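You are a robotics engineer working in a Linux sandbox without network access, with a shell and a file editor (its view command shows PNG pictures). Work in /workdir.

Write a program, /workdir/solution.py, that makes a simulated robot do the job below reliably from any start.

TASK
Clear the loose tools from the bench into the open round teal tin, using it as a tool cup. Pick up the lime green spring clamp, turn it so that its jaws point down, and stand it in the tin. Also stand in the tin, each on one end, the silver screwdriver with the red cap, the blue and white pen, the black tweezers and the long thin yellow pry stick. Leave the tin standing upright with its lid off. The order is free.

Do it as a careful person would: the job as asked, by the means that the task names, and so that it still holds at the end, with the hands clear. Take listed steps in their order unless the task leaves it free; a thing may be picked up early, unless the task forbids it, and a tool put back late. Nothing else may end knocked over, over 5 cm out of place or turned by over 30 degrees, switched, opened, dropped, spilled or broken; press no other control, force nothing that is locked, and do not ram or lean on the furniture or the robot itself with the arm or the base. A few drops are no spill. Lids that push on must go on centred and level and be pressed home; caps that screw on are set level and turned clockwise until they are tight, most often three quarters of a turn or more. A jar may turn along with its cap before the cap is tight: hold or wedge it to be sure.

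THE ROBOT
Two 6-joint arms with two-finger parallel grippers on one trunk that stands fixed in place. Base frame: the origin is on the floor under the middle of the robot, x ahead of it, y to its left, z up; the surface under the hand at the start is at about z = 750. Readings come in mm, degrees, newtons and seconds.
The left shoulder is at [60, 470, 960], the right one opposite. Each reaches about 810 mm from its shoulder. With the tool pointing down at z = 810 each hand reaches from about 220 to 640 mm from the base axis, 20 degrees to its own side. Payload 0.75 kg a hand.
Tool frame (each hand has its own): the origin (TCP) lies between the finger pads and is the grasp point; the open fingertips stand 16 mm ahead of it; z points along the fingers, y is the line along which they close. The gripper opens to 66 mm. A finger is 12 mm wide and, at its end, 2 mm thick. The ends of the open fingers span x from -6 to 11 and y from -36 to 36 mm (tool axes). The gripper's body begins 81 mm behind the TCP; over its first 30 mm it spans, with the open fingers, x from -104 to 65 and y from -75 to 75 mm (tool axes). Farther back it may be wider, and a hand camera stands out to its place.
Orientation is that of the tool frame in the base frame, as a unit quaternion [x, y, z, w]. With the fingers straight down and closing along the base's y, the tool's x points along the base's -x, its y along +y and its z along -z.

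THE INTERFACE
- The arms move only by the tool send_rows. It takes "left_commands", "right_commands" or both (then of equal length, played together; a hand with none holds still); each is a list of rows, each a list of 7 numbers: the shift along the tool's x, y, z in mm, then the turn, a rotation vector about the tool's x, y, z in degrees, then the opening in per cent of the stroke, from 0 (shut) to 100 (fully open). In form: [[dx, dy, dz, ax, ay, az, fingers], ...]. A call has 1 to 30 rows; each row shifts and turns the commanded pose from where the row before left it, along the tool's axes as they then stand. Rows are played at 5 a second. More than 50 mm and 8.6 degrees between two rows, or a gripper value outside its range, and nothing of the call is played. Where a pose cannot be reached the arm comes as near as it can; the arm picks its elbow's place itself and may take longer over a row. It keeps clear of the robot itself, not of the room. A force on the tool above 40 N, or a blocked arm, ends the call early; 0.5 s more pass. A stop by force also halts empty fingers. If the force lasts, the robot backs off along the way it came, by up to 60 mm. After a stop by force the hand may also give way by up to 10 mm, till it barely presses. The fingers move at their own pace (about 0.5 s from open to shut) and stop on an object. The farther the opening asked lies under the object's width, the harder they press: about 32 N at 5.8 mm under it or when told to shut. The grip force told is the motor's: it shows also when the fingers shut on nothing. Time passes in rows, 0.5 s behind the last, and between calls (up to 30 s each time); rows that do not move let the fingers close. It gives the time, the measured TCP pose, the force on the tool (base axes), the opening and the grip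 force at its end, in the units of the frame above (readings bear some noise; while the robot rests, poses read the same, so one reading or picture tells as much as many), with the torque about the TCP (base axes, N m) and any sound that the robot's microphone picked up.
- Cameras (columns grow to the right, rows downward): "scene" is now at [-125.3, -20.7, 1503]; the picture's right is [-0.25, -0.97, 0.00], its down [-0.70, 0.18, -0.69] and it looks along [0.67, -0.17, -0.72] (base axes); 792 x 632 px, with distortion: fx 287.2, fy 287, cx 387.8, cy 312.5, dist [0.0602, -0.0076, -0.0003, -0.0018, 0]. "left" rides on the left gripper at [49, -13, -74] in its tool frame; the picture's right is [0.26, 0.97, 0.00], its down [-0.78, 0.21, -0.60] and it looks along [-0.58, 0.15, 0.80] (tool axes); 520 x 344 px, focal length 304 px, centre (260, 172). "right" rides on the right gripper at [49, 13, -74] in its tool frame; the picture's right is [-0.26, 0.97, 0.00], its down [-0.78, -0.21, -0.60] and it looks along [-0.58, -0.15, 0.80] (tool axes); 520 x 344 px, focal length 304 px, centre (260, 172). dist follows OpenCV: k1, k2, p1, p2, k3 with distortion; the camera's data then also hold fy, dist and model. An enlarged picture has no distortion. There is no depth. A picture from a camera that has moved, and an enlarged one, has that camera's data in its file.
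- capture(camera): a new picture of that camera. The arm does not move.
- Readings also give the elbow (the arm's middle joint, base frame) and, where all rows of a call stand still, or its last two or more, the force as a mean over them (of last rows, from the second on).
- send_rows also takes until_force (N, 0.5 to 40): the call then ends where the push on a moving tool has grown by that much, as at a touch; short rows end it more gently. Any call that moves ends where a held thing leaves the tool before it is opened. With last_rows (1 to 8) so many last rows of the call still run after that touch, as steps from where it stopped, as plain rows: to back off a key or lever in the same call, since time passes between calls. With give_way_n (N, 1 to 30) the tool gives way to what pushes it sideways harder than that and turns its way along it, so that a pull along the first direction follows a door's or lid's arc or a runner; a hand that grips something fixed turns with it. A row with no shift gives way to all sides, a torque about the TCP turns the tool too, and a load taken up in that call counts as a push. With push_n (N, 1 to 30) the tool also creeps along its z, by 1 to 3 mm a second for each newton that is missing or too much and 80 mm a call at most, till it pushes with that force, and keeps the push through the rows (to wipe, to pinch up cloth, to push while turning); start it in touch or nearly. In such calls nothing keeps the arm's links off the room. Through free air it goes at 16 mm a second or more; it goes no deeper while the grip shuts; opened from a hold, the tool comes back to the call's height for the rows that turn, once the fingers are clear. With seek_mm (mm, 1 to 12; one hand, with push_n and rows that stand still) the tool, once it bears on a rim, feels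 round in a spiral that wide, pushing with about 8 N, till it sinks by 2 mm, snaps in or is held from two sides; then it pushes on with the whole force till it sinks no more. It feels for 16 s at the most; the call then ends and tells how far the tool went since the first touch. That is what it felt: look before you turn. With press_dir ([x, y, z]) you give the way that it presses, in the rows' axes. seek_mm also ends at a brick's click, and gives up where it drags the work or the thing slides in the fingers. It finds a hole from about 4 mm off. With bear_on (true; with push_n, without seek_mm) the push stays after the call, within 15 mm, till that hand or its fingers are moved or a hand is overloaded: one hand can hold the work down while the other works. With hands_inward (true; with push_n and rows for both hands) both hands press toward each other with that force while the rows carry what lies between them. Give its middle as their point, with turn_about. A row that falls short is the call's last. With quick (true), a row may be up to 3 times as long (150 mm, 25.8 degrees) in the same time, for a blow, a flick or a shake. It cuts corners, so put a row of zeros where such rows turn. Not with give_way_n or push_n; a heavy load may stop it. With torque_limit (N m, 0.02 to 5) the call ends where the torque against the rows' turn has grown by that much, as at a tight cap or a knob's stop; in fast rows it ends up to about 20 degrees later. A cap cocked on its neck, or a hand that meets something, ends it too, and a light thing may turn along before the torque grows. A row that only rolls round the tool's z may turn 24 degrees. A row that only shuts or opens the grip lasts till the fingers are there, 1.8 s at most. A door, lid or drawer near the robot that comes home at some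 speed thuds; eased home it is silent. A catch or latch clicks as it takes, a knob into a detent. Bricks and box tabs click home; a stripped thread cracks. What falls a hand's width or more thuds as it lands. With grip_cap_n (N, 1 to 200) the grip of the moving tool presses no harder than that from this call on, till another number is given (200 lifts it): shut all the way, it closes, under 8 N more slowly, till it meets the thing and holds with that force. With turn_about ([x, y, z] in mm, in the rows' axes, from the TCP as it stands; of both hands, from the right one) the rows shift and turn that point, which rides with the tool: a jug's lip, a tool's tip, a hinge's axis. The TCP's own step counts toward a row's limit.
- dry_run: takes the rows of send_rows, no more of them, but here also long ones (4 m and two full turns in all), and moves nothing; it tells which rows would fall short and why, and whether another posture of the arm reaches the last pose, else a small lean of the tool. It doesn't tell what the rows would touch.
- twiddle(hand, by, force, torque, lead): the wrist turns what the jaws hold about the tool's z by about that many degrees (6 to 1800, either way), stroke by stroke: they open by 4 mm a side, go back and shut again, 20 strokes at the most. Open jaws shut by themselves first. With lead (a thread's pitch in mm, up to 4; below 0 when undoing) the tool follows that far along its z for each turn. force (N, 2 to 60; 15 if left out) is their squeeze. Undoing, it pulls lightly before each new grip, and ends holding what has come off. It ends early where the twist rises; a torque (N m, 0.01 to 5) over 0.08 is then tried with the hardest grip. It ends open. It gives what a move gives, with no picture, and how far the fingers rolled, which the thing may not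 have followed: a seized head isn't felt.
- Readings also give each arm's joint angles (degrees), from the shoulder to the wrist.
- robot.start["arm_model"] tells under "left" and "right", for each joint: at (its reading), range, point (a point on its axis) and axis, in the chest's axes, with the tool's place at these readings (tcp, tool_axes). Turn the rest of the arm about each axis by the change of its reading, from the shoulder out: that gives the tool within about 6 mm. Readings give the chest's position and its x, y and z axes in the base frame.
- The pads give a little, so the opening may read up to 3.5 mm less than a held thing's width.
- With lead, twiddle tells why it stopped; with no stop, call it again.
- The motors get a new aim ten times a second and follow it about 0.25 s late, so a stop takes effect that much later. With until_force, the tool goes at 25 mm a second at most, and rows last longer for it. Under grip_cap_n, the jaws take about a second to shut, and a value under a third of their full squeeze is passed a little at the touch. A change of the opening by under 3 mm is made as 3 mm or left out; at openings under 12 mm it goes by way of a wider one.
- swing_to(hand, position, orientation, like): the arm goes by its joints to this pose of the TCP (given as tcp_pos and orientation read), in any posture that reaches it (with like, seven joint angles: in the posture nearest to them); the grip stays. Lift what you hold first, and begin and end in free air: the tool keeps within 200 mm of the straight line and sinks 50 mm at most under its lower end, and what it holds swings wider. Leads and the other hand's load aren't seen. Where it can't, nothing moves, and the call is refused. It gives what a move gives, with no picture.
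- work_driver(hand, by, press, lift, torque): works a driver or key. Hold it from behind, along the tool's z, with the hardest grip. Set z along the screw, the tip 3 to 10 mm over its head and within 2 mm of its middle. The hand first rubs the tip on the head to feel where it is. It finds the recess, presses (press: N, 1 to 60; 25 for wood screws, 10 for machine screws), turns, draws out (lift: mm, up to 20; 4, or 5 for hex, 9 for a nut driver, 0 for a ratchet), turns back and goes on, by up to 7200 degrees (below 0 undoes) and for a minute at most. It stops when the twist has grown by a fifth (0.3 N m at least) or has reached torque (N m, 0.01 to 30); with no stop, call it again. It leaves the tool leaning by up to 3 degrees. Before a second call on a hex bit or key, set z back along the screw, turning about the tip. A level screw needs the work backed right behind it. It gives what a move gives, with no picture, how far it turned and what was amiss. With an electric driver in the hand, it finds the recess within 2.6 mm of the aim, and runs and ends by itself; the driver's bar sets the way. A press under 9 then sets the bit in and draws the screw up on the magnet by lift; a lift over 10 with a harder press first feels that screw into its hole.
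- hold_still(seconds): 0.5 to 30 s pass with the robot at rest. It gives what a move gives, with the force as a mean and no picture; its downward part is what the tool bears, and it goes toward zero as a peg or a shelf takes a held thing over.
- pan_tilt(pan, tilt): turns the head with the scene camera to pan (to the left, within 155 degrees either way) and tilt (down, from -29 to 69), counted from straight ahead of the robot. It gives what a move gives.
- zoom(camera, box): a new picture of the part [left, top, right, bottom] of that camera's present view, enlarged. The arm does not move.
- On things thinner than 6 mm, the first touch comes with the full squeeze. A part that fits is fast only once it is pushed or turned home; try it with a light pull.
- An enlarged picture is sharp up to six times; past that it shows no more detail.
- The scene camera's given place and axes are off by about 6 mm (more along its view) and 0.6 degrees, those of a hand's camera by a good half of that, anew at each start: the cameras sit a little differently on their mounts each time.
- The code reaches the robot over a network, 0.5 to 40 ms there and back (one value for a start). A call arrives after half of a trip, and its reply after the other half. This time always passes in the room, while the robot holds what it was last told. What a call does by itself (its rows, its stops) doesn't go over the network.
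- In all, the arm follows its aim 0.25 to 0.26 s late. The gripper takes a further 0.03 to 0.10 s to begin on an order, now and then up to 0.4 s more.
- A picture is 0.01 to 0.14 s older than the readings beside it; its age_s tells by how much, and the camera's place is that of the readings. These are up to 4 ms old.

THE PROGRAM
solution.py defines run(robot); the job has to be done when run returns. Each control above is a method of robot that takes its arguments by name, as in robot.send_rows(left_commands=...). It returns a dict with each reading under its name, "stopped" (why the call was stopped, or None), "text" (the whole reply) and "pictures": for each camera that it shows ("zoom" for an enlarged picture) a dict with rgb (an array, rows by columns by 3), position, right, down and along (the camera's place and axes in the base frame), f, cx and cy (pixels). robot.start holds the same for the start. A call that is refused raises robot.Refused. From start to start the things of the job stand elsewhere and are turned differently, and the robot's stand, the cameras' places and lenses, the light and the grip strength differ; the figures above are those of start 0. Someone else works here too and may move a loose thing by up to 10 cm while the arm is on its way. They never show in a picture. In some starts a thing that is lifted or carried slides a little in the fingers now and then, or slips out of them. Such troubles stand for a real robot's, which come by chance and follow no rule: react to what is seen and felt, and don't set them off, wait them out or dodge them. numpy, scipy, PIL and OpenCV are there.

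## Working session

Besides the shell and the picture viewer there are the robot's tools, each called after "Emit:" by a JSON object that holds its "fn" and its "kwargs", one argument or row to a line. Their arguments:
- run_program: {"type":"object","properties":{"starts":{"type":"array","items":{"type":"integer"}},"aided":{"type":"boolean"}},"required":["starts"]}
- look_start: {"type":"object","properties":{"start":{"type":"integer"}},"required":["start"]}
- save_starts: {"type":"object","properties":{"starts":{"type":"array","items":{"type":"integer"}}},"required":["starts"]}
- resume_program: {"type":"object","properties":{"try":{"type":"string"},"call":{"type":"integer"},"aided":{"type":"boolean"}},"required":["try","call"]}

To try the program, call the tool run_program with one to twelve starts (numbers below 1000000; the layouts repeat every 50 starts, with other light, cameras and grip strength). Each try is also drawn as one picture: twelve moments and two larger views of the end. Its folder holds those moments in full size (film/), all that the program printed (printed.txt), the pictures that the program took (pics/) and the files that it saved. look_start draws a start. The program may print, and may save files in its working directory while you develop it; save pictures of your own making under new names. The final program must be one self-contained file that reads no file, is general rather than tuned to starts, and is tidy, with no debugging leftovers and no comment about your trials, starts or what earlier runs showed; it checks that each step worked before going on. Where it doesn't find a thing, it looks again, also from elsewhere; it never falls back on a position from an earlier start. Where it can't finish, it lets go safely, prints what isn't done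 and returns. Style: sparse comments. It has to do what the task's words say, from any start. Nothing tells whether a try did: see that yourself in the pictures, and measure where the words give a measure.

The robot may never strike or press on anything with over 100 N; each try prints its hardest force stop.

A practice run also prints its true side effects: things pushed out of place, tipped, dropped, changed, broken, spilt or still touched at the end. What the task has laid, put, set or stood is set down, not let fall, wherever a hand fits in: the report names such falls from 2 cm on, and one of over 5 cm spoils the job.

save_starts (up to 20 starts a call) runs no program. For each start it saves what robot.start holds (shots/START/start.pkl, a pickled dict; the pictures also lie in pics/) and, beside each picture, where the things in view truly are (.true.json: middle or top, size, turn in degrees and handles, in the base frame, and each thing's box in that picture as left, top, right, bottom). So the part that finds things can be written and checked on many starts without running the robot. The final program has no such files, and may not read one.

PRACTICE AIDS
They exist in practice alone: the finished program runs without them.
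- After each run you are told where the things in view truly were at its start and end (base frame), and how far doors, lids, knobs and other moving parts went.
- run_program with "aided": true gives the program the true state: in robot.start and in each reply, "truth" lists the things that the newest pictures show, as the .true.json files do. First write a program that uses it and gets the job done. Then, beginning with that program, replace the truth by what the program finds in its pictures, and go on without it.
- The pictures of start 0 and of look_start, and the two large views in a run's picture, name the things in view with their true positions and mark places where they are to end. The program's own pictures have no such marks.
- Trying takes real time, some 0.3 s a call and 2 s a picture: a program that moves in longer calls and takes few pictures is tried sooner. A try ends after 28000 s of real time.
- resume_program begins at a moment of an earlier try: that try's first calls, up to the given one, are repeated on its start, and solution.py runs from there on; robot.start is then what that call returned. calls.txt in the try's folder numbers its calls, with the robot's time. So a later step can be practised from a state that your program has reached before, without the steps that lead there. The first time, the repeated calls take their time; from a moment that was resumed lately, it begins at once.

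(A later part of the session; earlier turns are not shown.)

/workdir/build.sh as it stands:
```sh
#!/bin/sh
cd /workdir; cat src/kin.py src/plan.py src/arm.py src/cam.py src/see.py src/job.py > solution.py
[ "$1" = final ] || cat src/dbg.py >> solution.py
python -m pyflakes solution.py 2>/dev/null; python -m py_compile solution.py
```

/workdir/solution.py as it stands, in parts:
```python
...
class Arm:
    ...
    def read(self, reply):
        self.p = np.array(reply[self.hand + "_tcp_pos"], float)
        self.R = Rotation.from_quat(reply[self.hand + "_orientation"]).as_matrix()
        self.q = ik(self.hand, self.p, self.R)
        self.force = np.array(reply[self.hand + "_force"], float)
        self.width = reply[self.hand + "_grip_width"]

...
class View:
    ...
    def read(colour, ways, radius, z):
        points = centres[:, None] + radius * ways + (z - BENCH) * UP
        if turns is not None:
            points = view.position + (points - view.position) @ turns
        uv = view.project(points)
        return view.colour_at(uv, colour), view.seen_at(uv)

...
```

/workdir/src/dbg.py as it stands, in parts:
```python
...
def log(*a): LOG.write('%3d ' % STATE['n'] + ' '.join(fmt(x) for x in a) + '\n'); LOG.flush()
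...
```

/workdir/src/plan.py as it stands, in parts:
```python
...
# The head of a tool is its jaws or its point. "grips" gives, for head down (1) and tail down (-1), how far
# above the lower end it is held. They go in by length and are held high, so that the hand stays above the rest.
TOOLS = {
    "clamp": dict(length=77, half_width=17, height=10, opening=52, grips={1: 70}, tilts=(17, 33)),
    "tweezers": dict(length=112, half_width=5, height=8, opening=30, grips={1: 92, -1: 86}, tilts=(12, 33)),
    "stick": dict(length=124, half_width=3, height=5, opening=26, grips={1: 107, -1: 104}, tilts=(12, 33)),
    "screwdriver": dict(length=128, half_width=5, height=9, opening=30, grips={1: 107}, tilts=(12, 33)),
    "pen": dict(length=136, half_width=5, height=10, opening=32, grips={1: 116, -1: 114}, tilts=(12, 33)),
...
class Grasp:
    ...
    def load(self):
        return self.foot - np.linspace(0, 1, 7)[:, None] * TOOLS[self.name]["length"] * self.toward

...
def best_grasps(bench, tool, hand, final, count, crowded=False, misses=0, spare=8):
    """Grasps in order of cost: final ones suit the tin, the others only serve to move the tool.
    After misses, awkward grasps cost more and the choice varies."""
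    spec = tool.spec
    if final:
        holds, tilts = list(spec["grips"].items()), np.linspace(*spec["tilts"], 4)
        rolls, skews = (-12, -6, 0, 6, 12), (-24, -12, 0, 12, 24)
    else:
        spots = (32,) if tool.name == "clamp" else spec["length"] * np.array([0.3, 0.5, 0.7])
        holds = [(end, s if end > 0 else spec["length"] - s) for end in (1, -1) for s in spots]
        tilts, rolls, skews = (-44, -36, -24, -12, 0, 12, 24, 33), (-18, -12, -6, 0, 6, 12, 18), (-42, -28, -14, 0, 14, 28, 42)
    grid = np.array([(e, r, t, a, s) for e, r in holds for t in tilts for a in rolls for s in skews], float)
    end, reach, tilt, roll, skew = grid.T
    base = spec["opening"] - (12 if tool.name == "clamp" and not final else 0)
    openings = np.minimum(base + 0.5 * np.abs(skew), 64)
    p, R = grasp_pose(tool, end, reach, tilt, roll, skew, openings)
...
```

View /workdir/v/a.png

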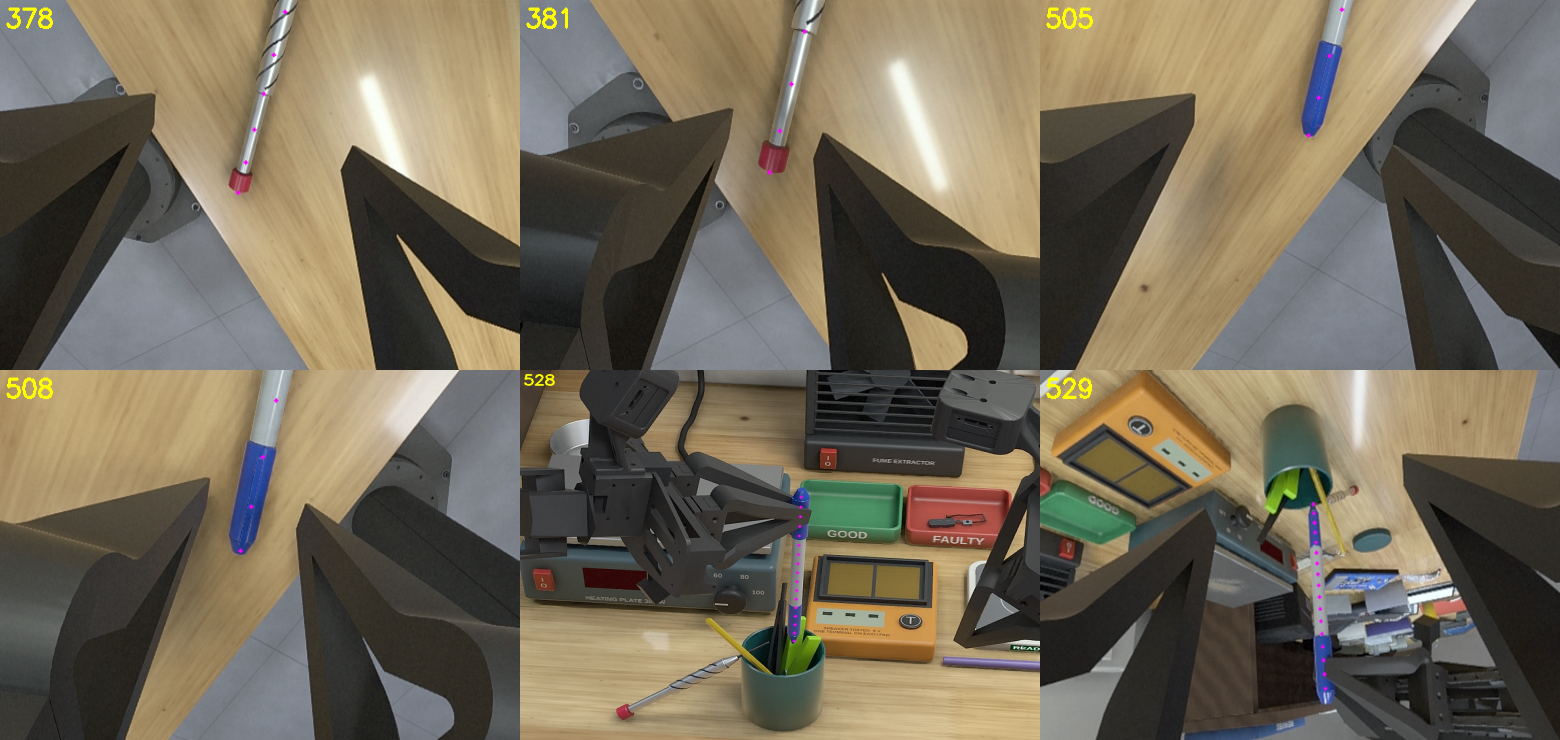

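```bash
cd /workdir && sed -n 1,22p runs/021_start56/log.txt | cut -c1-160; sed -n 8,24p runs/021_start56/trace.txt | cut -c1-150; for d in runs/0*; do [ -f $d/log.txt ] && grep -H -B3 "not in the fingers" $d/log.txt | cut -c1-130; done
```

```text
  6 SURVEY t=8 tin 0.91, tin 0.67, lid 0.40, lid 0.97, cla 0.85, twe 0.46, sti -0.02, scr -1.00, pen 0.83, cla -1.00, twe 0.84, sti 0.77, scr 0.80, pen 0.06 tin
  6 PICK clamp right [1.0 70.0 17.0 6.0 -24.0 3.2]
  8   near 0.82 [-4.4 14.0] 1.09
 11   near 0.58 [-1.5 1.2] -1.10
 20   felt True [-3.2 -0.5 -16.3] astray [-0.9 -0.5] force [-12.6 -17.2 8.1]
 22 TEXT left_mean force: [4.24, -0.21, -0.54]
 22 TEXT right_mean force: [-3.97, -5.27, 4.3]
 23 SETBACK it is not in the fingers
 27 SURVEY t=37 tin 0.91, tin 0.66, lid 0.40, lid 0.97, cla 0.84, twe 0.47, sti -0.06, scr -1.00, pen 0.83, cla -1.00, twe 0.85, sti 0.76, scr 0.80, pen -0.08 t
 27 PICK clamp right [1.0 70.0 17.0 0.0 0.0 0.7]
 29   near 0.73 [-3.9 12.6] 0.17
 32   near 0.54 [-0.7 1.3] -0.08
 41   felt True [-2.3 -1.2 -16.5] astray [-0.3 -0.6] force [-15.7 -20.6 8.8]
 43 TEXT heard: thud
 44   lifted 12.20 grip z 1.48
 48   align 0.91 tin 0.87 [420.2 20.9] [-2.3 0.0 1.5] [-1.0 3.7 -0.8]
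 48   way [0.3 3.0] lean 0@0 az 84
 51   held 0.46 [16.2 -19.0 0.1] 3.5 deg tin 0.88
 51   way [0.3 3.0] lean 0@0 az 84
 55   held 0.43 [-0.7 -0.8 0.1] 0.5 deg tin 0.84
 78   felt False [-0.6 2.0 -72.6] astray [-0.9 -0.4] force [-11.6 -10.9 7.0]
 78   DOWN [-0.6 2.5 8.1]
 14 r feel<pick      p [436.2 -61.6 783.3] cmd-p [-3.2 -2.2 -8.5] F [5.4 5.7 5.2] w 66.1/64 g 0 q [ 54  52  62 -20  66 -64]
 15 r feel<pick      p [435.7 -61.5 781.2] cmd-p [-3.1 -2.5 -8.4] F [4.5 6.1 4.1] w 66.1/64 g 0 q [ 54  52  62 -20  65 -64]
 16 r feel<pick      p [435.5 -62.2 778.0] cmd-p [-3.1 -2.0 -7.2] F [5.5 6.0 4.7] w 66.1/64 g 0 q [ 54  52  63 -20  65 -64]
 17 r feel<pick      p [434.9 -62.1 775.5] cmd-p [-2.6 -2.0 -6.7] F [3.3 3.3 4.4] w 66.1/64 g 0 q [ 54  53  62 -20  65 -64]
 18 r feel<pick      p [434.5 -62.4 774.0] cmd-p [-2.1 -1.7 -7.2] F [-0.2 0.8 4.1] w 66.1/64 g 0 q [ 54  53  62 -20  65 -64]
 19 r feel<pick      p [434.4 -62.6 771.4] cmd-p [-1.6 -1.3 -6.6] F [-1.0 -2.4 4.9] w 66.1/64 g 0 q [ 54  53  62 -20  65 -64]
 20 r feel<pick      p [434.4 -62.5 771.3] cmd-p [-1.2 -1.2 -8.5] F [-12.6 -17.2 8.1] w 66.1/64 g 0 q [ 54  53  62 -20  65 -64]
 21 r grip<pick      p [433.5 -63.3 769.8] cmd-p [-0.3 -0.4 -3.0] F [-8.5 -12.7 3.3] w 38.0/38 g 0 q [ 54  53  62 -20  65 -64]
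 22 r grip<pick      p [433.7 -62.7 769.1] cmd-p [-0.5 -1.0 -5.2] F [-2.9 -4.4 4.1] w 0.0/0 g 26 q [ 54  54  62 -20  65 -64]
 23 r line<pick      p [433.0 -62.7 818.9] cmd-p [2.2 5.4 20.6] F [-2.5 -5.2 -8.8] w 0.0/0 g 26 q [ 54  49  61 -19  71 -66]
 24 r travel<park    p [302.9 -485.4 1003.7] cmd-p [-2.3 -1.4 1.9] F [11.0 0.4 5.4] w 66.1/66 g 0 q [ -5 -28 128   1  70  -1]
 28 r travel<pick    p [434.5 -112.4 813.7] cmd-p [3.2 3.1 -2.1] F [-11.7 -14.6 3.4] w 66.1/66 g 0 q [ 50  43  73 -19  66 -82]
 30 r line<pick      p [435.1 -97.0 789.6] cmd-p [1.5 2.0 -2.2] F [-12.1 -16.2 3.9] w 51.9/52 g 0 q [ 51  47  70 -19  64 -80]
 31 r line<pick      p [435.5 -95.4 784.2] cmd-p [-2.0 -2.7 -6.8] F [4.9 5.2 5.1] w 51.9/52 g 0 q [ 51  48  70 -19  63 -80]
 33 r line<feel      p [435.0 -95.6 782.0] cmd-p [-1.6 -2.6 -6.7] F [6.0 5.6 4.3] w 51.9/52 g 0 q [ 51  48  71 -19  63 -80]
 34 r feel<pick      p [435.3 -95.1 780.9] cmd-p [-2.5 -3.2 -7.6] F [3.7 4.7 4.6] w 51.9/52 g 0 q [ 51  48  71 -19  62 -80]
 35 r feel<pick      p [434.9 -95.9 778.6] cmd-p [-2.9 -2.8 -7.3] F [3.5 5.4 5.2] w 51.9/52 g 0 q [ 51  48  71 -19  62 -80]
runs/012_start10/log.txt-191   near 0.46 [5.9 -8.4] -2.88
runs/012_start10/log.txt-194   near 0.39 [0.8 0.6] 0.02
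runs/012_start10/log.txt-203   felt True [0.6 -1.8 -13.4] force [1.4 -3.7 8.4]
runs/012_start10/log.txt:209 SETBACK it is not in the fingers
runs/012_start14/log.txt- 11   near 0.52 [-4.8 -7.3] -5.58
runs/012_start14/log.txt- 14   near 0.55 [-0.2 0.3] -1.38
runs/012_start14/log.txt- 18   felt True [1.1 1.5 -2.4] force [-10.7 -7.6 9.0]
runs/012_start14/log.txt: 24 SETBACK it is not in the fingers
--
runs/012_start14/log.txt- 76   felt True [-0.1 -0.4 -15.6] force [-16.2 24.6 10.4]
runs/012_start14/log.txt- 82   lifted 4.20 grip z 5.02
runs/012_start14/log.txt- 83 STOP stopped in row 25 (left hand): the held thing left the tool; the commanded pose is now the measu
runs/012_start14/log.txt: 83 SETBACK it is not in the fingers
runs/012_start9/log.txt- 87   felt True [0.7 0.3 -13.2] force [-14.9 23.1 8.7]
runs/012_start9/log.txt- 93   lifted 17.40 grip z 2.11
runs/012_start9/log.txt- 94 STOP stopped in row 20 (left hand): the held thing left the tool; the commanded pose is now the measur
runs/012_start9/log.txt: 94 SETBACK it is not in the fingers
--
runs/012_start9/log.txt-449   near 0.51 [0.4 1.3] 0.76
runs/012_start9/log.txt-452   near 0.52 [1.6 0.6] -0.09
runs/012_start9/log.txt-459   felt True [1.2 -0.6 -9.3] force [8.0 -5.0 9.0]
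runs/012_start9/log.txt:465 SETBACK it is not in the fingers
--
runs/012_start9/log.txt-477   near 0.35 [-0.6 -0.4] -0.21
runs/012_start9/log.txt-480   near 0.35 [0.1 0.3] 0.17
runs/012_start9/log.txt-489   felt True [-0.4 0.5 -16.4] force [-21.7 19.8 9.0]
runs/012_start9/log.txt:495 SETBACK it is not in the fingers
--
runs/012_start9/log.txt-507   near 0.75 [0.5 0.4] 0.17
runs/012_start9/log.txt-510   near 0.76 [-0.4 -0.5] 0.00
runs/012_start9/log.txt-519   felt True [1.3 -0.1 -13.8] force [7.9 -9.1 10.0]
runs/012_start9/log.txt:525 SETBACK it is not in the fingers
--
runs/012_start9/log.txt-575   near 0.39 [-0.5 0.7] 0.03
runs/012_start9/log.txt-578   near 0.39 [0.0 -0.0] 0.00
runs/012_start9/log.txt-585   felt True [0.3 0.4 -15.6] force [-16.2 21.3 7.8]
runs/012_start9/log.txt:591 SETBACK it is not in the fingers
--
runs/012_start9/log.txt-603   near 0.40 [-1.6 0.6] -1.17
runs/012_start9/log.txt-606   near 0.39 [0.0 0.0] 0.00
runs/012_start9/log.txt-614   felt True [-0.5 0.9 -13.7] force [-18.5 26.2 10.6]
runs/012_start9/log.txt:620 SETBACK it is not in the fingers
--
runs/012_start9/log.txt-632   near 0.41 [-0.3 0.9] 0.07
runs/012_start9/log.txt-635   near 0.41 [-0.1 0.3] 0.05
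runs/012_start9/log.txt-644   felt True [0.7 -0.8 -16.4] force [-14.9 18.4 7.5]
runs/012_start9/log.txt:650 SETBACK it is not in the fingers
--
runs/012_start9/log.txt-705   near 0.52 [-0.1 0.3] -0.22
runs/012_start9/log.txt-708   near 0.52 [-0.2 -0.7] 0.05
runs/012_start9/log.txt-717   felt True [1.3 -0.8 -14.7] force [7.5 -3.1 9.7]
runs/012_start9/log.txt:723 SETBACK it is not in the fingers
--
runs/012_start9/log.txt-735   near 0.76 [0.3 0.1] 0.04
runs/012_start9/log.txt-738   near 0.77 [0.5 0.6] -0.28
runs/012_start9/log.txt-745   felt True [0.7 0.6 -10.1] force [-20.4 22.0 10.4]
runs/012_start9/log.txt:751 SETBACK it is not in the fingers
--
runs/012_start9/log.txt-763   near 0.39 [-0.6 -0.4] 0.11
runs/012_start9/log.txt-766   near 0.39 [0.1 0.6] 0.16
runs/012_start9/log.txt-774   felt True [0.4 0.7 -15.6] force [-22.3 22.4 9.3]
runs/012_start9/log.txt:780 SETBACK it is not in the fingers
--
runs/012_start9/log.txt-792   near 0.39 [0.0 0.0] 0.00
runs/012_start9/log.txt-795   near 0.39 [-0.0 -0.0] -0.00
runs/012_start9/log.txt-803   felt True [0.3 -0.6 -15.2] force [-15.9 21.5 8.9]
runs/012_start9/log.txt:809 SETBACK it is not in the fingers
--
runs/012_start9/log.txt-821   near 0.39 [-0.5 1.2] -0.12
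runs/012_start9/log.txt-824   near 0.39 [-1.2 0.2] -0.91
runs/012_start9/log.txt-833   felt True [1.0 -1.0 -11.1] force [2.2 -3.1 8.3]
runs/012_start9/log.txt:839 SETBACK it is not in the fingers
--
runs/012_start9/log.txt-854   near 0.41 [-0.0 -0.0] 0.00
runs/012_start9/log.txt-862   felt True [-0.6 0.7 -14.4] force [-18.3 21.8 8.7]
runs/012_start9/log.txt-868 STOP stopped in row 3 (left hand): the held thing left the tool; the commanded pose is now the measure
runs/012_start9/log.txt:868 SETBACK it is not in the fingers
runs/021_start56/log.txt- 20   felt True [-3.2 -0.5 -16.3] astray [-0.9 -0.5] force [-12.6 -17.2 8.1]
runs/021_start56/log.txt- 22 TEXT left_mean force: [4.24, -0.21, -0.54]
runs/021_start56/log.txt- 22 TEXT right_mean force: [-3.97, -5.27, 4.3]
runs/021_start56/log.txt: 23 SETBACK it is not in the fingers
```

```bash
cd /workdir && cat > mv.py <<'E'
"""things that moved although not being picked"""
import sys,pickle,os,numpy as np
N={'red capped screwdriver':'screwdriver','blue pen':'pen','black tweezers':'tweezers','yellow pry stick':'stick','lime spring clamp':'clamp','teal tin':'tin','teal tin lid':'lid'}
for d in sys.argv[1:]:
    if not os.path.exists(d+'/meta.pkl'): continue
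    M=pickle.load(open(d+'/meta.pkl','rb')); L=[l.split() for l in open(d+'/log.txt')]
    ev=[(int(w[0]),w[1],w[2] if len(w)>2 else '') for w in L if len(w)>1 and w[0].isdigit() and w[1] in('PICK','felt','SURVEY')]
    last={}; out=[]
    for m in M:
        for t in m.get('truth',[]):
            n=N.get(t.get('name'))
            if not n or 'centre' not in t: continue
            c=np.array(t['centre'])
            if n in last:
                n0,c0=last[n]; cur=None; touched=False
                for k,tag,w in ev:
                    if k>m['n']: break
                    if tag=='PICK': cur=w
                    if tag=='felt' and cur==n and k>=n0: touched=True
                if not touched and np.linalg.norm(c-c0)>6 and (c0[2]<760 or n=='tin'): out.append('%s %d-%d %s'%(n,n0,m['n'],c-c0))
            last[n]=(m['n'],c)
    if out: print(d,out)
E
python mv.py runs/01[2-9]* runs/02*; ls -d runs/01[2-9]* runs/02* | wc -l;  ls -d runs/0* | sed 's/.*start//' | sort -n | uniq | tr '\n' ' '
```

```text
runs/014_start9 ['pen 217-231 [6. 1. 0.]']
runs/017_start17 ['tin 34-61 [-4. 10.  0.]']
runs/018_start16 ['tin 434-467 [8. 6. 0.]']
runs/018_start52 ['tin 63-98 [-1. 14.  0.]']
runs/018_start53 ['tin 397-441 [8. 4. 0.]']
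runs/018_start54 ['tin 600-638 [4. 5. 0.]']
40
0 1 2 3 4 5 6 7 8 9 10 11 12 13 14 15 16 17 18 19 50 51 52 53 54 55 56 57 58 59 60 
```

```bash
cd /workdir && ls shots/3 shots/3/pics; cat > mv2.py <<'E'
import sys,pickle,os,json,glob,numpy as np
N={'red capped screwdriver':'screwdriver','blue pen':'pen','black tweezers':'tweezers','yellow pry stick':'stick','lime spring clamp':'clamp','teal tin':'tin','teal tin lid':'lid'}
for d in sys.argv[1:]:
    if not os.path.exists(d+'/meta.pkl'): continue
    s=int(d.split('start')[-1])%50; T={}
    for f in glob.glob('shots/%d/pics/*.true.json'%s):
        J=json.load(open(f)); J=J if isinstance(J,list) else J.get('things',J.get('truth'))
        for t in J:
            if 'centre' in t: T[t['name']]=np.array(t['centre'])
    M=pickle.load(open(d+'/meta.pkl','rb')); out=[]; seen=set()
    for m in M[:3]:
        for t in m.get('truth',[]):
            if t.get('name') in T and 'centre' in t and t['name'] in N and t['name'] not in seen:
                seen.add(t['name']); e=np.array(t['centre'])-T[t['name']]
                if np.linalg.norm(e)>4: out.append((t['name'],e))
    if out: print(d,len(seen),out)
E
python mv2.py runs/01[2-9]* runs/02*
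```

```text
shots/3:
pics
start.pkl

shots/3/pics:
000_left.json
000_left.png
000_left.true.json
000_right.json
000_right.png
000_right.true.json
000_scene.json
000_scene.png
000_scene.true.json
runs/014_start9 6 [('lime spring clamp', array([ 71., 145.,  37.])), ('red capped screwdriver', array([117., -20.,  48.])), ('blue pen', array([-122.,  138.,    0.])), ('black tweezers', array([ -25., -211.,   45.])), ('yellow pry stick', array([  96., -277.,   52.]))]
runs/022_start59 6 [('lime spring clamp', array([ 70., 149.,  36.])), ('red capped screwdriver', array([126., -11.,  56.])), ('black tweezers', array([ -23., -210.,   45.])), ('yellow pry stick', array([  68., -262.,   53.]))]
runs/023_start59 6 [('lime spring clamp', array([ 70., 149.,  36.])), ('red capped screwdriver', array([126., -11.,  56.])), ('black tweezers', array([ -23., -210.,   45.])), ('yellow pry stick', array([  68., -262.,   53.]))]
```

```bash
cd /workdir && python - <<'E'
import re
p='src/plan.py'; s=open(p).read()
s=s.replace('''# above the lower end it is held. They go in by length and are held high, so that the hand stays above the rest.
''','''# above the lower end it is held. They go in by length and are held high, so that the hand stays above the rest.
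# The screwdriver is held by its cap, which could otherwise hook over an opened finger.
''')
s=s.replace('opening=30, grips={1: 107}, tilts','opening=32, grips={1: 121}, tilts')
s=s.replace('''        rolls, skews = (-12, -6, 0, 6, 12), (-24, -12, 0, 12, 24)
''','''        rolls, skews = (-12, -6, 0, 6, 12), (-12, 0, 12) if tool.name in ("clamp", "screwdriver") else (-24, -12, 0, 12, 24)
''')
open(p,'w').write(s)
E
./build.sh; grep -n '"screwdriver": dict' solution.py
```

```text
143:    "screwdriver": dict(length=128, half_width=5, height=9, opening=32, grips={1: 121}, tilts=(12, 33)),
```

Emit:
{"fn": "run_program", "kwargs": {
  "starts": [59,61,62,63,64,65,66,67],
  "aided": true
}}

```text
start 59: the program ran to its end; ended at 713 s after 578 calls; force stops 0; side effects: none; picture: runs/024_start59/film.png
truly, at the start (base frame, mm): lime spring clamp middle [549.0, -87.0, 755.0], turned -151.0 degrees; teal tin top [608.0, 66.0, 754.0], turned 86.0 degrees; red capped screwdriver middle [478.0, 95.0, 755.0], turned 28.0 degrees; blue pen middle [571.0, -178.0, 755.0], turned -168.0 degrees; black tweezers middle [642.0, 279.0, 754.0], turned -179.0 degrees; yellow pry stick middle [525.0, 341.0, 752.0], turned 84.0 degrees; clamp arm middle [541.0, -73.0, 755.0], turned to -0.0 degrees (shut 0.0, open 28.0); red capped screwdriver swivel middle [535.0, 125.0, 755.0], turned to -0.0 degrees (shut 0.0, open 360.0); teal tin middle [608.0, 66.0, 781.0], turned 86.0 degrees; glue brush middle [670.0, -112.0, 754.0], turned -90.0 degrees; teal tin lid middle [600.0, 330.0, 755.0], turned -90.0 degrees; test button middle [695.0, -25.0, 773.0], slid to -0.0 (shut 0.0, open 2.0); logic board middle [685.0, -210.0, 751.0], turned -86.0 degrees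; black tweezers leg middle [642.0, 283.0, 754.0], turned to -0.0 degrees (shut 0.0, open 4.0); logic board middle [685.0, -285.0, 751.0], turned -95.0 degrees; charging pad middle [745.0, -118.0, 755.0], turned -90.0 degrees
truly, at the end (base frame, mm): lime spring clamp middle [621.0, 60.0, 792.0], turned -43.0 degrees; teal tin top [608.0, 66.0, 754.0], turned 87.0 degrees; red capped screwdriver middle [622.0, 71.0, 803.0], turned -18.0 degrees; blue pen middle [609.0, 55.0, 817.0], turned 162.0 degrees; black tweezers middle [598.0, 82.0, 806.0], turned -96.0 degrees; yellow pry stick middle [623.0, 80.0, 807.0], turned -6.0 degrees; small glue cap middle [475.0, 629.0, 751.0], turned -90.0 degrees; squeezed glue tube middle [548.0, 594.0, 757.0], turned -90.0 degrees; teal tin lid middle [600.0, 330.0, 755.0], turned -90.0 degrees; pink pick middle [642.0, 620.0, 761.0], turned -28.0 degrees; right white box middle [642.0, 632.0, 778.0], turned -93.0 degrees; large foam tray middle [571.0, 749.0, 761.0], turned -95.0 degrees; blue test board middle [673.0, 494.0, 757.0], turned -44.0 degrees; white tablet frame middle [561.0, 753.0, 753.0], turned -96.0 degrees
truly, parts that move: clamp arm turns from 0 (shut) to 28 (open) degrees: -0 at the start, -0 to 28 on the way, -0 at the end; red capped screwdriver swivel turns from 0 (shut) to 360 (open) degrees: -0 at the start, -46.1 to 3.1 on the way, -46.1 at the end; test button slides from 0 (shut) to 2 (open) mm: -0 at the start, -0 to -0 on the way, -0 at the end; black tweezers leg turns from 0 (shut) to 4 (open) degrees: -0 at the start, -0 to 3.9 on the way, -0 at the end; cleaner start button slides from 0 (shut) to 2 (open) mm: -0 at the start, -0 to -0 on the way, -0 at the end; curing button slides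 from 0 (shut) to 2 (open) mm: -0 at the start, -0 to -0 on the way, -0 at the end; cleaner lid turns from 0 (shut) to 105 (open) degrees: -0 at the start, -0 to -0 on the way, -0 at the end; heat dial turns from 0 (shut) to 180 (open) degrees: 0 at the start, 0 to 0 on the way, 0 at the end

start 61: the program ran to its end; ended at 446 s after 378 calls; force stops 0; side effects: none; picture: runs/024_start61/film.png
truly, at the start (base frame, mm): lime spring clamp middle [468.0, -80.0, 755.0], turned -109.0 degrees; teal tin top [532.0, 126.0, 754.0], turned -163.0 degrees; red capped screwdriver middle [392.0, 159.0, 755.0], turned -51.0 degrees; blue pen middle [396.0, -62.0, 755.0], turned -117.0 degrees; black tweezers middle [525.0, 305.0, 754.0], turned -163.0 degrees; yellow pry stick middle [446.0, 404.0, 752.0], turned 106.0 degrees; black tweezers leg middle [524.0, 309.0, 754.0], turned to -0.0 degrees (shut 0.0, open 4.0); red capped screwdriver swivel middle [433.0, 109.0, 755.0], turned to -0.0 degrees (shut 0.0, open 360.0); clamp arm middle [453.0, -75.0, 755.0], turned to -0.0 degrees (shut 0.0, open 28.0); teal tin lid middle [550.0, 380.0, 755.0], turned -90.0 degrees; teal tin middle [532.0, 126.0, 781.0], turned -163.0 degrees; heating plate switch middle [663.0, 310.0, 782.0], turned to -9.0 degrees (shut -9.0, open 9.0); heat dial middle [653.0, 164.0, 779.0], turned to 0.0 degrees (shut 0.0, open 180.0); shielded earpiece speaker middle [647.0, 380.0, 754.0], turned -88.0 degrees; clear mixed flex bag middle [673.0, 382.0, 754.0]; slim earpiece speaker middle [675.0, 381.0, 753.0], turned -91.0 degrees
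truly, at the end (base frame, mm): lime spring clamp middle [540.0, 114.0, 790.0], turned 2.0 degrees; teal tin top [531.0, 126.0, 754.0], turned -163.0 degrees; red capped screwdriver middle [543.0, 130.0, 802.0], turned -2.0 degrees; blue pen middle [547.0, 140.0, 812.0], turned -180.0 degrees; black tweezers middle [542.0, 123.0, 798.0], turned 1.0 degrees; yellow pry stick middle [516.0, 140.0, 806.0], turned 87.0 degrees; squeezed glue tube middle [498.0, 644.0, 757.0], turned -90.0 degrees; teal tin lid middle [550.0, 380.0, 755.0], turned -90.0 degrees; blue test board middle [623.0, 544.0, 757.0], turned -45.0 degrees; pink pick middle [592.0, 670.0, 761.0], turned -28.0 degrees; curing button middle [670.0, -440.0, 813.0], slid to -0.0 (shut 0.0, open 2.0); right white box middle [592.0, 681.0, 778.0], turned -93.0 degrees; shielded earpiece speaker middle [647.0, 380.0, 754.0], turned -88.0 degrees; removed phone display middle [624.0, 719.0, 807.0], turned -128.0 degrees
truly, parts that move: black tweezers leg turns from 0 (shut) to 4 (open) degrees: -0 at the start, -0 to 3.9 on the way, -0 at the end; red capped screwdriver swivel turns from 0 (shut) to 360 (open) degrees: -0 at the start, -0 to 22.4 on the way, 22.4 at the end; clamp arm turns from 0 (shut) to 28 (open) degrees: -0 at the start, -0 to 28 on the way, -0 at the end; heating plate switch turns from -9 (shut) to 9 (open) degrees: -9 at the start, -9 to -9 on the way, -9 at the end; heat dial turns from 0 (shut) to 180 (open) degrees: 0 at the start, 0 to 0 on the way, 0 at the end; curing button slides from 0 (shut) to 2 (open) mm: -0 at the start, -0 to -0 on the way, -0 at the end; test button slides from 0 (shut) to 2 (open) mm: -0 at the start, -0 to -0 on the way, -0 at the end

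start 62: the program ran to its end; ended at 503 s after 425 calls; force stops 0; side effects: none; picture: runs/024_start62/film.png
truly, at the start (base frame, mm): lime spring clamp middle [493.0, -3.0, 755.0], turned -1.0 degrees; teal tin top [507.0, 143.0, 754.0], turned -90.0 degrees; red capped screwdriver middle [348.0, 189.0, 755.0], turned -48.0 degrees; blue pen middle [387.0, -172.0, 755.0], turned 7.0 degrees; black tweezers middle [472.0, 193.0, 754.0], turned 0.0 degrees; yellow pry stick middle [374.0, 310.0, 752.0], turned 15.0 degrees; teal tin lid middle [500.0, 330.0, 755.0], turned -90.0 degrees; shielded earpiece speaker middle [597.0, 330.0, 754.0], turned -88.0 degrees; heating plate switch middle [613.0, 260.0, 782.0], turned to -9.0 degrees (shut -9.0, open 9.0); black tweezers leg middle [472.0, 189.0, 754.0], turned to -0.0 degrees (shut 0.0, open 4.0); clear mixed flex bag middle [623.0, 332.0, 754.0]; slim earpiece speaker middle [625.0, 331.0, 753.0], turned -91.0 degrees; teal tin middle [507.0, 143.0, 781.0], turned -90.0 degrees; blue test board middle [573.0, 494.0, 757.0], turned -45.0 degrees; charging port middle [646.0, 332.0, 754.0], turned 91.0 degrees; red capped screwdriver swivel middle [391.0, 141.0, 755.0], turned to -0.0 degrees (shut 0.0, open 360.0)
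truly, at the end (base frame, mm): lime spring clamp middle [517.0, 133.0, 793.0], turned -84.0 degrees; teal tin top [504.0, 142.0, 754.0], turned -90.0 degrees; red capped screwdriver middle [519.0, 150.0, 804.0], turned -15.0 degrees; blue pen middle [489.0, 155.0, 811.0], turned -75.0 degrees; black tweezers middle [515.0, 140.0, 798.0], turned 169.0 degrees; yellow pry stick middle [513.0, 141.0, 806.0], turned -14.0 degrees; squeezed glue tube middle [448.0, 594.0, 757.0], turned -90.0 degrees; teal tin lid middle [500.0, 330.0, 755.0], turned -90.0 degrees; pink pick middle [542.0, 620.0, 761.0], turned -28.0 degrees; right white box middle [542.0, 631.0, 778.0], turned -93.0 degrees; blue test board middle [573.0, 494.0, 757.0], turned -45.0 degrees; curing button middle [620.0, -490.0, 813.0], slid to -0.0 (shut 0.0, open 2.0); removed phone display middle [574.0, 669.0, 807.0], turned -128.0 degrees; white film scrap middle [472.0, 740.0, 763.0], turned -60.0 degrees; glue pot lid middle [588.0, -353.0, 766.0], turned -90.0 degrees; large foam tray middle [471.0, 748.0, 761.0], turned -95.0 degrees
truly, parts that move: heating plate switch turns from -9 (shut) to 9 (open) degrees: -9 at the start, -9 to -9 on the way, -9 at the end; black tweezers leg turns from 0 (shut) to 4 (open) degrees: -0 at the start, -0 to 3.9 on the way, -0 at the end; red capped screwdriver swivel turns from 0 (shut) to 360 (open) degrees: -0 at the start, -0.6 to 0.4 on the way, -0.6 at the end; clamp arm turns from 0 (shut) to 28 (open) degrees: -0 at the start, -0 to 28 on the way, -0 at the end; test button slides from 0 (shut) to 2 (open) mm: -0 at the start, -0 to -0 on the way, -0 at the end; curing button slides from 0 (shut) to 2 (open) mm: -0 at the start, -0 to -0 on the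 way, -0 at the end; heat dial turns from 0 (shut) to 180 (open) degrees: 0 at the start, 0 to 0 on the way, 0 at the end; cleaner start button slides from 0 (shut) to 2 (open) mm: -0 at the start, -0 to -0 on the way, -0 at the end

start 63: the program ran to its end; ended at 523 s after 442 calls; force stops 1, the hardest at 40 N; side effects: none; picture: runs/024_start63/film.png
truly, at the start (base frame, mm): lime spring clamp middle [509.0, -127.0, 755.0], turned -11.0 degrees; teal tin top [413.0, 84.0, 754.0], turned 123.0 degrees; red capped screwdriver middle [330.0, 20.0, 755.0], turned 84.0 degrees; blue pen middle [402.0, -76.0, 755.0], turned 165.0 degrees; black tweezers middle [464.0, 169.0, 754.0], turned -163.0 degrees; yellow pry stick middle [343.0, 339.0, 752.0], turned -16.0 degrees; clamp arm middle [506.0, -142.0, 755.0], turned to -0.0 degrees (shut 0.0, open 28.0); teal tin middle [413.0, 84.0, 781.0], turned 123.0 degrees; red capped screwdriver swivel middle [337.0, 85.0, 755.0], turned to -0.0 degrees (shut 0.0, open 360.0); black tweezers leg middle [463.0, 173.0, 754.0], turned to -0.0 degrees (shut 0.0, open 4.0); teal tin lid middle [500.0, 330.0, 755.0], turned -90.0 degrees; glue brush middle [570.0, -112.0, 754.0], turned -90.0 degrees; test button middle [595.0, -25.0, 773.0], slid to -0.0 (shut 0.0, open 2.0); heating plate switch middle [613.0, 260.0, 782.0], turned to -9.0 degrees (shut -9.0, open 9.0); logic board middle [585.0, -210.0, 751.0], turned -86.0 degrees; heat dial middle [603.0, 114.0, 779.0], turned to 0.0 degrees (shut 0.0, open 180.0)
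truly, at the end (base frame, mm): lime spring clamp middle [395.0, 96.0, 793.0], turned 72.0 degrees; red capped screwdriver middle [405.0, 93.0, 803.0], turned 101.0 degrees; blue pen middle [432.0, 87.0, 820.0], turned 13.0 degrees; black tweezers middle [396.0, 83.0, 806.0], turned -85.0 degrees; yellow pry stick middle [422.0, 92.0, 802.0], turned 15.0 degrees; squeezed glue tube middle [448.0, 594.0, 757.0], turned -90.0 degrees; teal tin lid middle [500.0, 330.0, 755.0], turned -90.0 degrees; pink pick middle [542.0, 620.0, 761.0], turned -28.0 degrees; right white box middle [542.0, 631.0, 778.0], turned -93.0 degrees; blue test board middle [573.0, 494.0, 757.0], turned -45.0 degrees; curing button middle [620.0, -490.0, 813.0], slid to -0.0 (shut 0.0, open 2.0); removed phone display middle [574.0, 669.0, 807.0], turned -128.0 degrees; white film scrap middle [472.0, 740.0, 763.0], turned -60.0 degrees; large foam tray middle [471.0, 748.0, 761.0], turned -95.0 degrees; white film scrap middle [496.0, 739.0, 763.0], turned -62.0 degrees; white tablet frame middle [461.0, 753.0, 753.0], turned -96.0 degrees
truly, parts that move: clamp arm turns from 0 (shut) to 28 (open) degrees: -0 at the start, -0 to 28 on the way, -0 at the end; red capped screwdriver swivel turns from 0 (shut) to 360 (open) degrees: -0 at the start, -0.1 to 55.5 on the way, 21.2 at the end; black tweezers leg turns from 0 (shut) to 4 (open) degrees: -0 at the start, -0 to 3.9 on the way, -0 at the end; test button slides from 0 (shut) to 2 (open) mm: -0 at the start, -0 to -0 on the way, -0 at the end; heating plate switch turns from -9 (shut) to 9 (open) degrees: -9 at the start, -9 to -9 on the way, -9 at the end; heat dial turns from 0 (shut) to 180 (open) degrees: 0 at the start, 0 to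 0 on the way, 0 at the end; curing button slides from 0 (shut) to 2 (open) mm: -0 at the start, -0 to -0 on the way, -0 at the end; cleaner start button slides from 0 (shut) to 2 (open) mm: -0 at the start, -0 to -0 on the way, -0 at the end

start 64: the program ran to its end; ended at 482 s after 402 calls; force stops 1, the hardest at 40 N; side effects: none; picture: runs/024_start64/film.png
truly, at the start (base frame, mm): lime spring clamp middle [605.0, -40.0, 755.0], turned -69.0 degrees; teal tin top [546.0, 93.0, 754.0], turned 113.0 degrees; red capped screwdriver middle [476.0, 158.0, 755.0], turned 90.0 degrees; blue pen middle [497.0, -196.0, 755.0], turned -21.0 degrees; black tweezers middle [519.0, 265.0, 754.0], turned 11.0 degrees; yellow pry stick middle [489.0, 358.0, 752.0], turned -11.0 degrees; red capped screwdriver swivel middle [476.0, 223.0, 755.0], turned to -0.0 degrees (shut 0.0, open 360.0); black tweezers leg middle [519.0, 261.0, 754.0], turned to -0.0 degrees (shut 0.0, open 4.0); teal tin lid middle [600.0, 330.0, 755.0], turned -90.0 degrees; teal tin middle [546.0, 93.0, 781.0], turned 113.0 degrees; shielded earpiece speaker middle [697.0, 330.0, 754.0], turned -88.0 degrees; heating plate switch middle [713.0, 260.0, 782.0], turned to -9.0 degrees (shut -9.0, open 9.0); small glue cap middle [475.0, 629.0, 751.0], turned -90.0 degrees; squeezed glue tube middle [548.0, 594.0, 757.0], turned -90.0 degrees; blue test board middle [673.0, 494.0, 757.0], turned -45.0 degrees; clear mixed flex bag middle [723.0, 332.0, 754.0]
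truly, at the end (base frame, mm): lime spring clamp middle [607.0, -38.0, 755.0], turned -91.0 degrees; teal tin top [545.0, 92.0, 754.0], turned 113.0 degrees; red capped screwdriver middle [553.0, 105.0, 804.0], turned 44.0 degrees; blue pen middle [547.0, 112.0, 811.0], turned -132.0 degrees; black tweezers middle [557.0, 92.0, 798.0], turned 21.0 degrees; yellow pry stick middle [562.0, 87.0, 804.0], turned 19.0 degrees; small glue cap middle [475.0, 629.0, 751.0], turned -90.0 degrees; squeezed glue tube middle [548.0, 594.0, 757.0], turned -90.0 degrees; teal tin lid middle [600.0, 330.0, 755.0], turned -90.0 degrees; pink pick middle [642.0, 620.0, 761.0], turned -28.0 degrees; right white box middle [642.0, 631.0, 778.0], turned -93.0 degrees
truly, parts that move: red capped screwdriver swivel turns from 0 (shut) to 360 (open) degrees: -0 at the start, -4.1 to 1.5 on the way, -4.1 at the end; black tweezers leg turns from 0 (shut) to 4 (open) degrees: -0 at the start, -0 to 3.9 on the way, -0 at the end; heating plate switch turns from -9 (shut) to 9 (open) degrees: -9 at the start, -9 to -9 on the way, -9 at the end; clamp arm turns from 0 (shut) to 28 (open) degrees: -0 at the start, -0 to -0 on the way, -0 at the end; test button slides from 0 (shut) to 2 (open) mm: -0 at the start, -0 to -0 on the way, -0 at the end; heat dial turns from 0 (shut) to 180 (open) degrees: 0 at the start, 0 to 0 on the way, 0 at the end; cleaner start button slides from 0 (shut) to 2 (open) mm: -0 at the start, -0 to -0 on the way, -0 at the end
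clamp: it is not in the fingers
clamp: the hand is not over it
clamp: it is not in the fingers
clamp: it is not where it was
clamp: it is not where it was
clamp: it is not in the fingers
Not done: the clamp is not in the tin.

start 65: the program ran to its end; ended at 408 s after 349 calls; force stops 0; side effects: none; picture: runs/024_start65/film.png
truly, at the start (base frame, mm): lime spring clamp middle [599.0, -165.0, 755.0], turned -85.0 degrees; teal tin top [529.0, 52.0, 754.0], turned 136.0 degrees; red capped screwdriver middle [428.0, 35.0, 755.0], turned 118.0 degrees; blue pen middle [431.0, -106.0, 755.0], turned -81.0 degrees; black tweezers middle [600.0, 170.0, 754.0], turned -50.0 degrees; yellow pry stick middle [439.0, 365.0, 752.0], turned 91.0 degrees; red capped screwdriver swivel middle [397.0, 92.0, 755.0], turned to -1.1 degrees (shut 0.0, open 360.0); teal tin middle [529.0, 52.0, 781.0], turned 136.0 degrees; black tweezers leg middle [596.0, 168.0, 754.0], turned to -0.0 degrees (shut 0.0, open 4.0); teal tin lid middle [600.0, 330.0, 755.0], turned -90.0 degrees; clamp arm middle [583.0, -167.0, 755.0], turned to -0.0 degrees (shut 0.0, open 28.0); heat dial middle [703.0, 114.0, 779.0], turned to 0.0 degrees (shut 0.0, open 180.0); heating plate switch middle [713.0, 260.0, 782.0], turned to -9.0 degrees (shut -9.0, open 9.0); shielded earpiece speaker middle [697.0, 330.0, 754.0], turned -88.0 degrees; clear mixed flex bag middle [723.0, 332.0, 754.0]; glue brush middle [670.0, -112.0, 754.0], turned -90.0 degrees
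truly, at the end (base frame, mm): lime spring clamp middle [519.0, 62.0, 792.0], turned 94.0 degrees; teal tin top [529.0, 51.0, 754.0], turned 136.0 degrees; red capped screwdriver middle [544.0, 45.0, 803.0], turned 19.0 degrees; blue pen middle [520.0, 33.0, 811.0], turned 106.0 degrees; black tweezers middle [538.0, 56.0, 801.0], turned -151.0 degrees; yellow pry stick middle [541.0, 51.0, 804.0], turned 21.0 degrees; small glue cap middle [475.0, 629.0, 751.0], turned -90.0 degrees; squeezed glue tube middle [548.0, 594.0, 757.0], turned -90.0 degrees; teal tin lid middle [600.0, 330.0, 755.0], turned -90.0 degrees; pink pick middle [642.0, 620.0, 761.0], turned -28.0 degrees; right white box middle [642.0, 631.0, 778.0], turned -93.0 degrees; large foam tray middle [571.0, 748.0, 761.0], turned -95.0 degrees; blue test board middle [673.0, 494.0, 757.0], turned -45.0 degrees; white tablet frame middle [561.0, 753.0, 753.0], turned -96.0 degrees
truly, parts that move: red capped screwdriver swivel turns from 0 (shut) to 360 (open) degrees: -1.1 at the start, -1.1 to 2.7 on the way, 2.7 at the end; black tweezers leg turns from 0 (shut) to 4 (open) degrees: -0 at the start, -0 to 3.9 on the way, -0 at the end; clamp arm turns from 0 (shut) to 28 (open) degrees: -0 at the start, -0 to 28 on the way, -0 at the end; heat dial turns from 0 (shut) to 180 (open) degrees: 0 at the start, 0 to 0 on the way, 0 at the end; heating plate switch turns from -9 (shut) to 9 (open) degrees: -9 at the start, -9 to -9 on the way, -9 at the end; cleaner start button slides from 0 (shut) to 2 (open) mm: -0 at the start, -0 to -0 on the way, -0 at the end; test button slides from 0 (shut) to 2 (open) mm: -0 at the start, -0 to -0 on the way, -0 at the end; cleaner lid turns from 0 (shut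) to 105 (open) degrees: -0 at the start, -0 to -0 on the way, -0 at the end

start 66: the program ran to its end; ended at 436 s after 383 calls; force stops 0; side effects: none; picture: runs/024_start66/film.png
truly, at the start (base frame, mm): lime spring clamp middle [507.0, 5.0, 755.0], turned -84.0 degrees; teal tin top [588.0, 29.0, 754.0], turned -12.0 degrees; red capped screwdriver middle [455.0, 145.0, 754.0], turned 177.0 degrees; blue pen middle [472.0, -224.0, 755.0], turned 54.0 degrees; black tweezers middle [619.0, 202.0, 754.0], turned -4.0 degrees; yellow pry stick middle [493.0, 330.0, 752.0], turned 47.0 degrees; red capped screwdriver swivel middle [391.0, 149.0, 754.0], turned to 0.0 degrees (shut 0.0, open 360.0); teal tin lid middle [600.0, 330.0, 755.0], turned -90.0 degrees; black tweezers leg middle [619.0, 198.0, 754.0], turned to -0.0 degrees (shut 0.0, open 4.0); clamp arm middle [491.0, 3.0, 755.0], turned to -0.0 degrees (shut 0.0, open 28.0); teal tin middle [588.0, 29.0, 781.0], turned -12.0 degrees; heating plate switch middle [713.0, 260.0, 782.0], turned to -9.0 degrees (shut -9.0, open 9.0); heat dial middle [703.0, 114.0, 779.0], turned to 0.0 degrees (shut 0.0, open 180.0); shielded earpiece speaker middle [697.0, 330.0, 754.0], turned -88.0 degrees; clear mixed flex bag middle [723.0, 332.0, 754.0]; slim earpiece speaker middle [725.0, 331.0, 753.0], turned -91.0 degrees
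truly, at the end (base frame, mm): lime spring clamp middle [594.0, 13.0, 792.0], turned -167.0 degrees; teal tin top [588.0, 31.0, 754.0], turned -16.0 degrees; red capped screwdriver middle [602.0, 33.0, 803.0], turned -20.0 degrees; blue pen middle [610.0, 39.0, 816.0], turned -26.0 degrees; black tweezers middle [595.0, 20.0, 799.0], turned 162.0 degrees; yellow pry stick middle [605.0, 25.0, 805.0], turned 159.0 degrees; small glue cap middle [475.0, 629.0, 751.0], turned -90.0 degrees; squeezed glue tube middle [548.0, 594.0, 757.0], turned -90.0 degrees; teal tin lid middle [600.0, 330.0, 755.0], turned -90.0 degrees; pink pick middle [642.0, 620.0, 761.0], turned -28.0 degrees; right white box middle [642.0, 632.0, 778.0], turned -93.0 degrees; large foam tray middle [571.0, 749.0, 761.0], turned -95.0 degrees; blue test board middle [673.0, 494.0, 757.0], turned -44.0 degrees; white tablet frame middle [561.0, 753.0, 753.0], turned -96.0 degrees
truly, parts that move: red capped screwdriver swivel turns from 0 (shut) to 360 (open) degrees: 0 at the start, 0 to 13.7 on the way, 0.2 at the end; black tweezers leg turns from 0 (shut) to 4 (open) degrees: -0 at the start, -0 to 3.9 on the way, -0 at the end; clamp arm turns from 0 (shut) to 28 (open) degrees: -0 at the start, -0 to 28 on the way, -0 at the end; heating plate switch turns from -9 (shut) to 9 (open) degrees: -9 at the start, -9 to -9 on the way, -9 at the end; heat dial turns from 0 (shut) to 180 (open) degrees: 0 at the start, 0 to 0 on the way, 0 at the end; test button slides from 0 (shut) to 2 (open) mm: -0 at the start, -0 to -0 on the way, -0 at the end; cleaner lid turns from 0 (shut) to 105 (open) degrees: -0 at the start, -0 to -0 on the way, -0 at the end; cleaner start button slides from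 0 (shut) to 2 (open) mm: -0 at the start, -0 to -0 on the way, -0 at the end
The stick was stood in the tin, but could not be seen there afterwards.
The screwdriver was stood in the tin, but could not be seen there afterwards.

start 67: the program ran to its end; ended at 457 s after 389 calls; force stops 1, the hardest at 40 N; side effects: none; picture: runs/024_start67/film.png
truly, at the start (base frame, mm): lime spring clamp middle [447.0, -181.0, 755.0], turned 0.0 degrees; teal tin top [429.0, 47.0, 754.0], turned -102.0 degrees; red capped screwdriver middle [357.0, 27.0, 755.0], turned 89.0 degrees; blue pen middle [426.0, -115.0, 755.0], turned -158.0 degrees; black tweezers middle [506.0, 186.0, 754.0], turned 148.0 degrees; yellow pry stick middle [418.0, 118.0, 752.0], turned 178.0 degrees; red capped screwdriver swivel middle [358.0, 92.0, 755.0], turned to -0.0 degrees (shut 0.0, open 360.0); teal tin middle [429.0, 47.0, 781.0], turned -102.0 degrees; black tweezers leg middle [508.0, 190.0, 754.0], turned to -0.0 degrees (shut 0.0, open 4.0); clamp arm middle [447.0, -198.0, 755.0], turned to -0.0 degrees (shut 0.0, open 28.0); heat dial middle [603.0, 114.0, 779.0], turned to 0.0 degrees (shut 0.0, open 180.0); teal tin lid middle [500.0, 330.0, 755.0], turned -90.0 degrees; heating plate switch middle [613.0, 260.0, 782.0], turned to -9.0 degrees (shut -9.0, open 9.0); test button middle [595.0, -25.0, 773.0], slid to -0.0 (shut 0.0, open 2.0); glue brush middle [570.0, -112.0, 754.0], turned -90.0 degrees; logic board middle [585.0, -210.0, 751.0], turned -86.0 degrees
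truly, at the end (base frame, mm): lime spring clamp middle [422.0, 63.0, 792.0], turned 61.0 degrees; teal tin top [429.0, 49.0, 754.0], turned -104.0 degrees; red capped screwdriver middle [435.0, 53.0, 807.0], turned 89.0 degrees; blue pen middle [421.0, 29.0, 814.0], turned -71.0 degrees; black tweezers middle [431.0, 58.0, 801.0], turned 77.0 degrees; yellow pry stick middle [440.0, 32.0, 806.0], turned -12.0 degrees; squeezed glue tube middle [448.0, 594.0, 757.0], turned -90.0 degrees; teal tin lid middle [500.0, 330.0, 755.0], turned -90.0 degrees; pink pick middle [542.0, 620.0, 761.0], turned -28.0 degrees; right white box middle [542.0, 631.0, 778.0], turned -93.0 degrees; blue test board middle [573.0, 494.0, 757.0], turned -45.0 degrees; curing button middle [620.0, -490.0, 813.0], slid to -0.0 (shut 0.0, open 2.0); removed phone display middle [574.0, 669.0, 807.0], turned -128.0 degrees; white film scrap middle [472.0, 740.0, 763.0], turned -60.0 degrees; large foam tray middle [471.0, 748.0, 761.0], turned -95.0 degrees; glue pot lid middle [588.0, -353.0, 766.0], turned -90.0 degrees
truly, parts that move: red capped screwdriver swivel turns from 0 (shut) to 360 (open) degrees: -0 at the start, -4.1 to -0 on the way, -4 at the end; black tweezers leg turns from 0 (shut) to 4 (open) degrees: -0 at the start, -0 to 3.9 on the way, -0 at the end; clamp arm turns from 0 (shut) to 28 (open) degrees: -0 at the start, -0 to 28 on the way, -0 at the end; heat dial turns from 0 (shut) to 180 (open) degrees: 0 at the start, 0 to 0 on the way, 0 at the end; heating plate switch turns from -9 (shut) to 9 (open) degrees: -9 at the start, -9 to -9 on the way, -9 at the end; test button slides from 0 (shut) to 2 (open) mm: -0 at the start, -0 to -0 on the way, -0 at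 the end; curing button slides from 0 (shut) to 2 (open) mm: -0 at the start, -0 to -0 on the way, -0 at the end; cleaner start button slides from 0 (shut) to 2 (open) mm: -0 at the start, -0 to -0 on the way, -0 at the end
```

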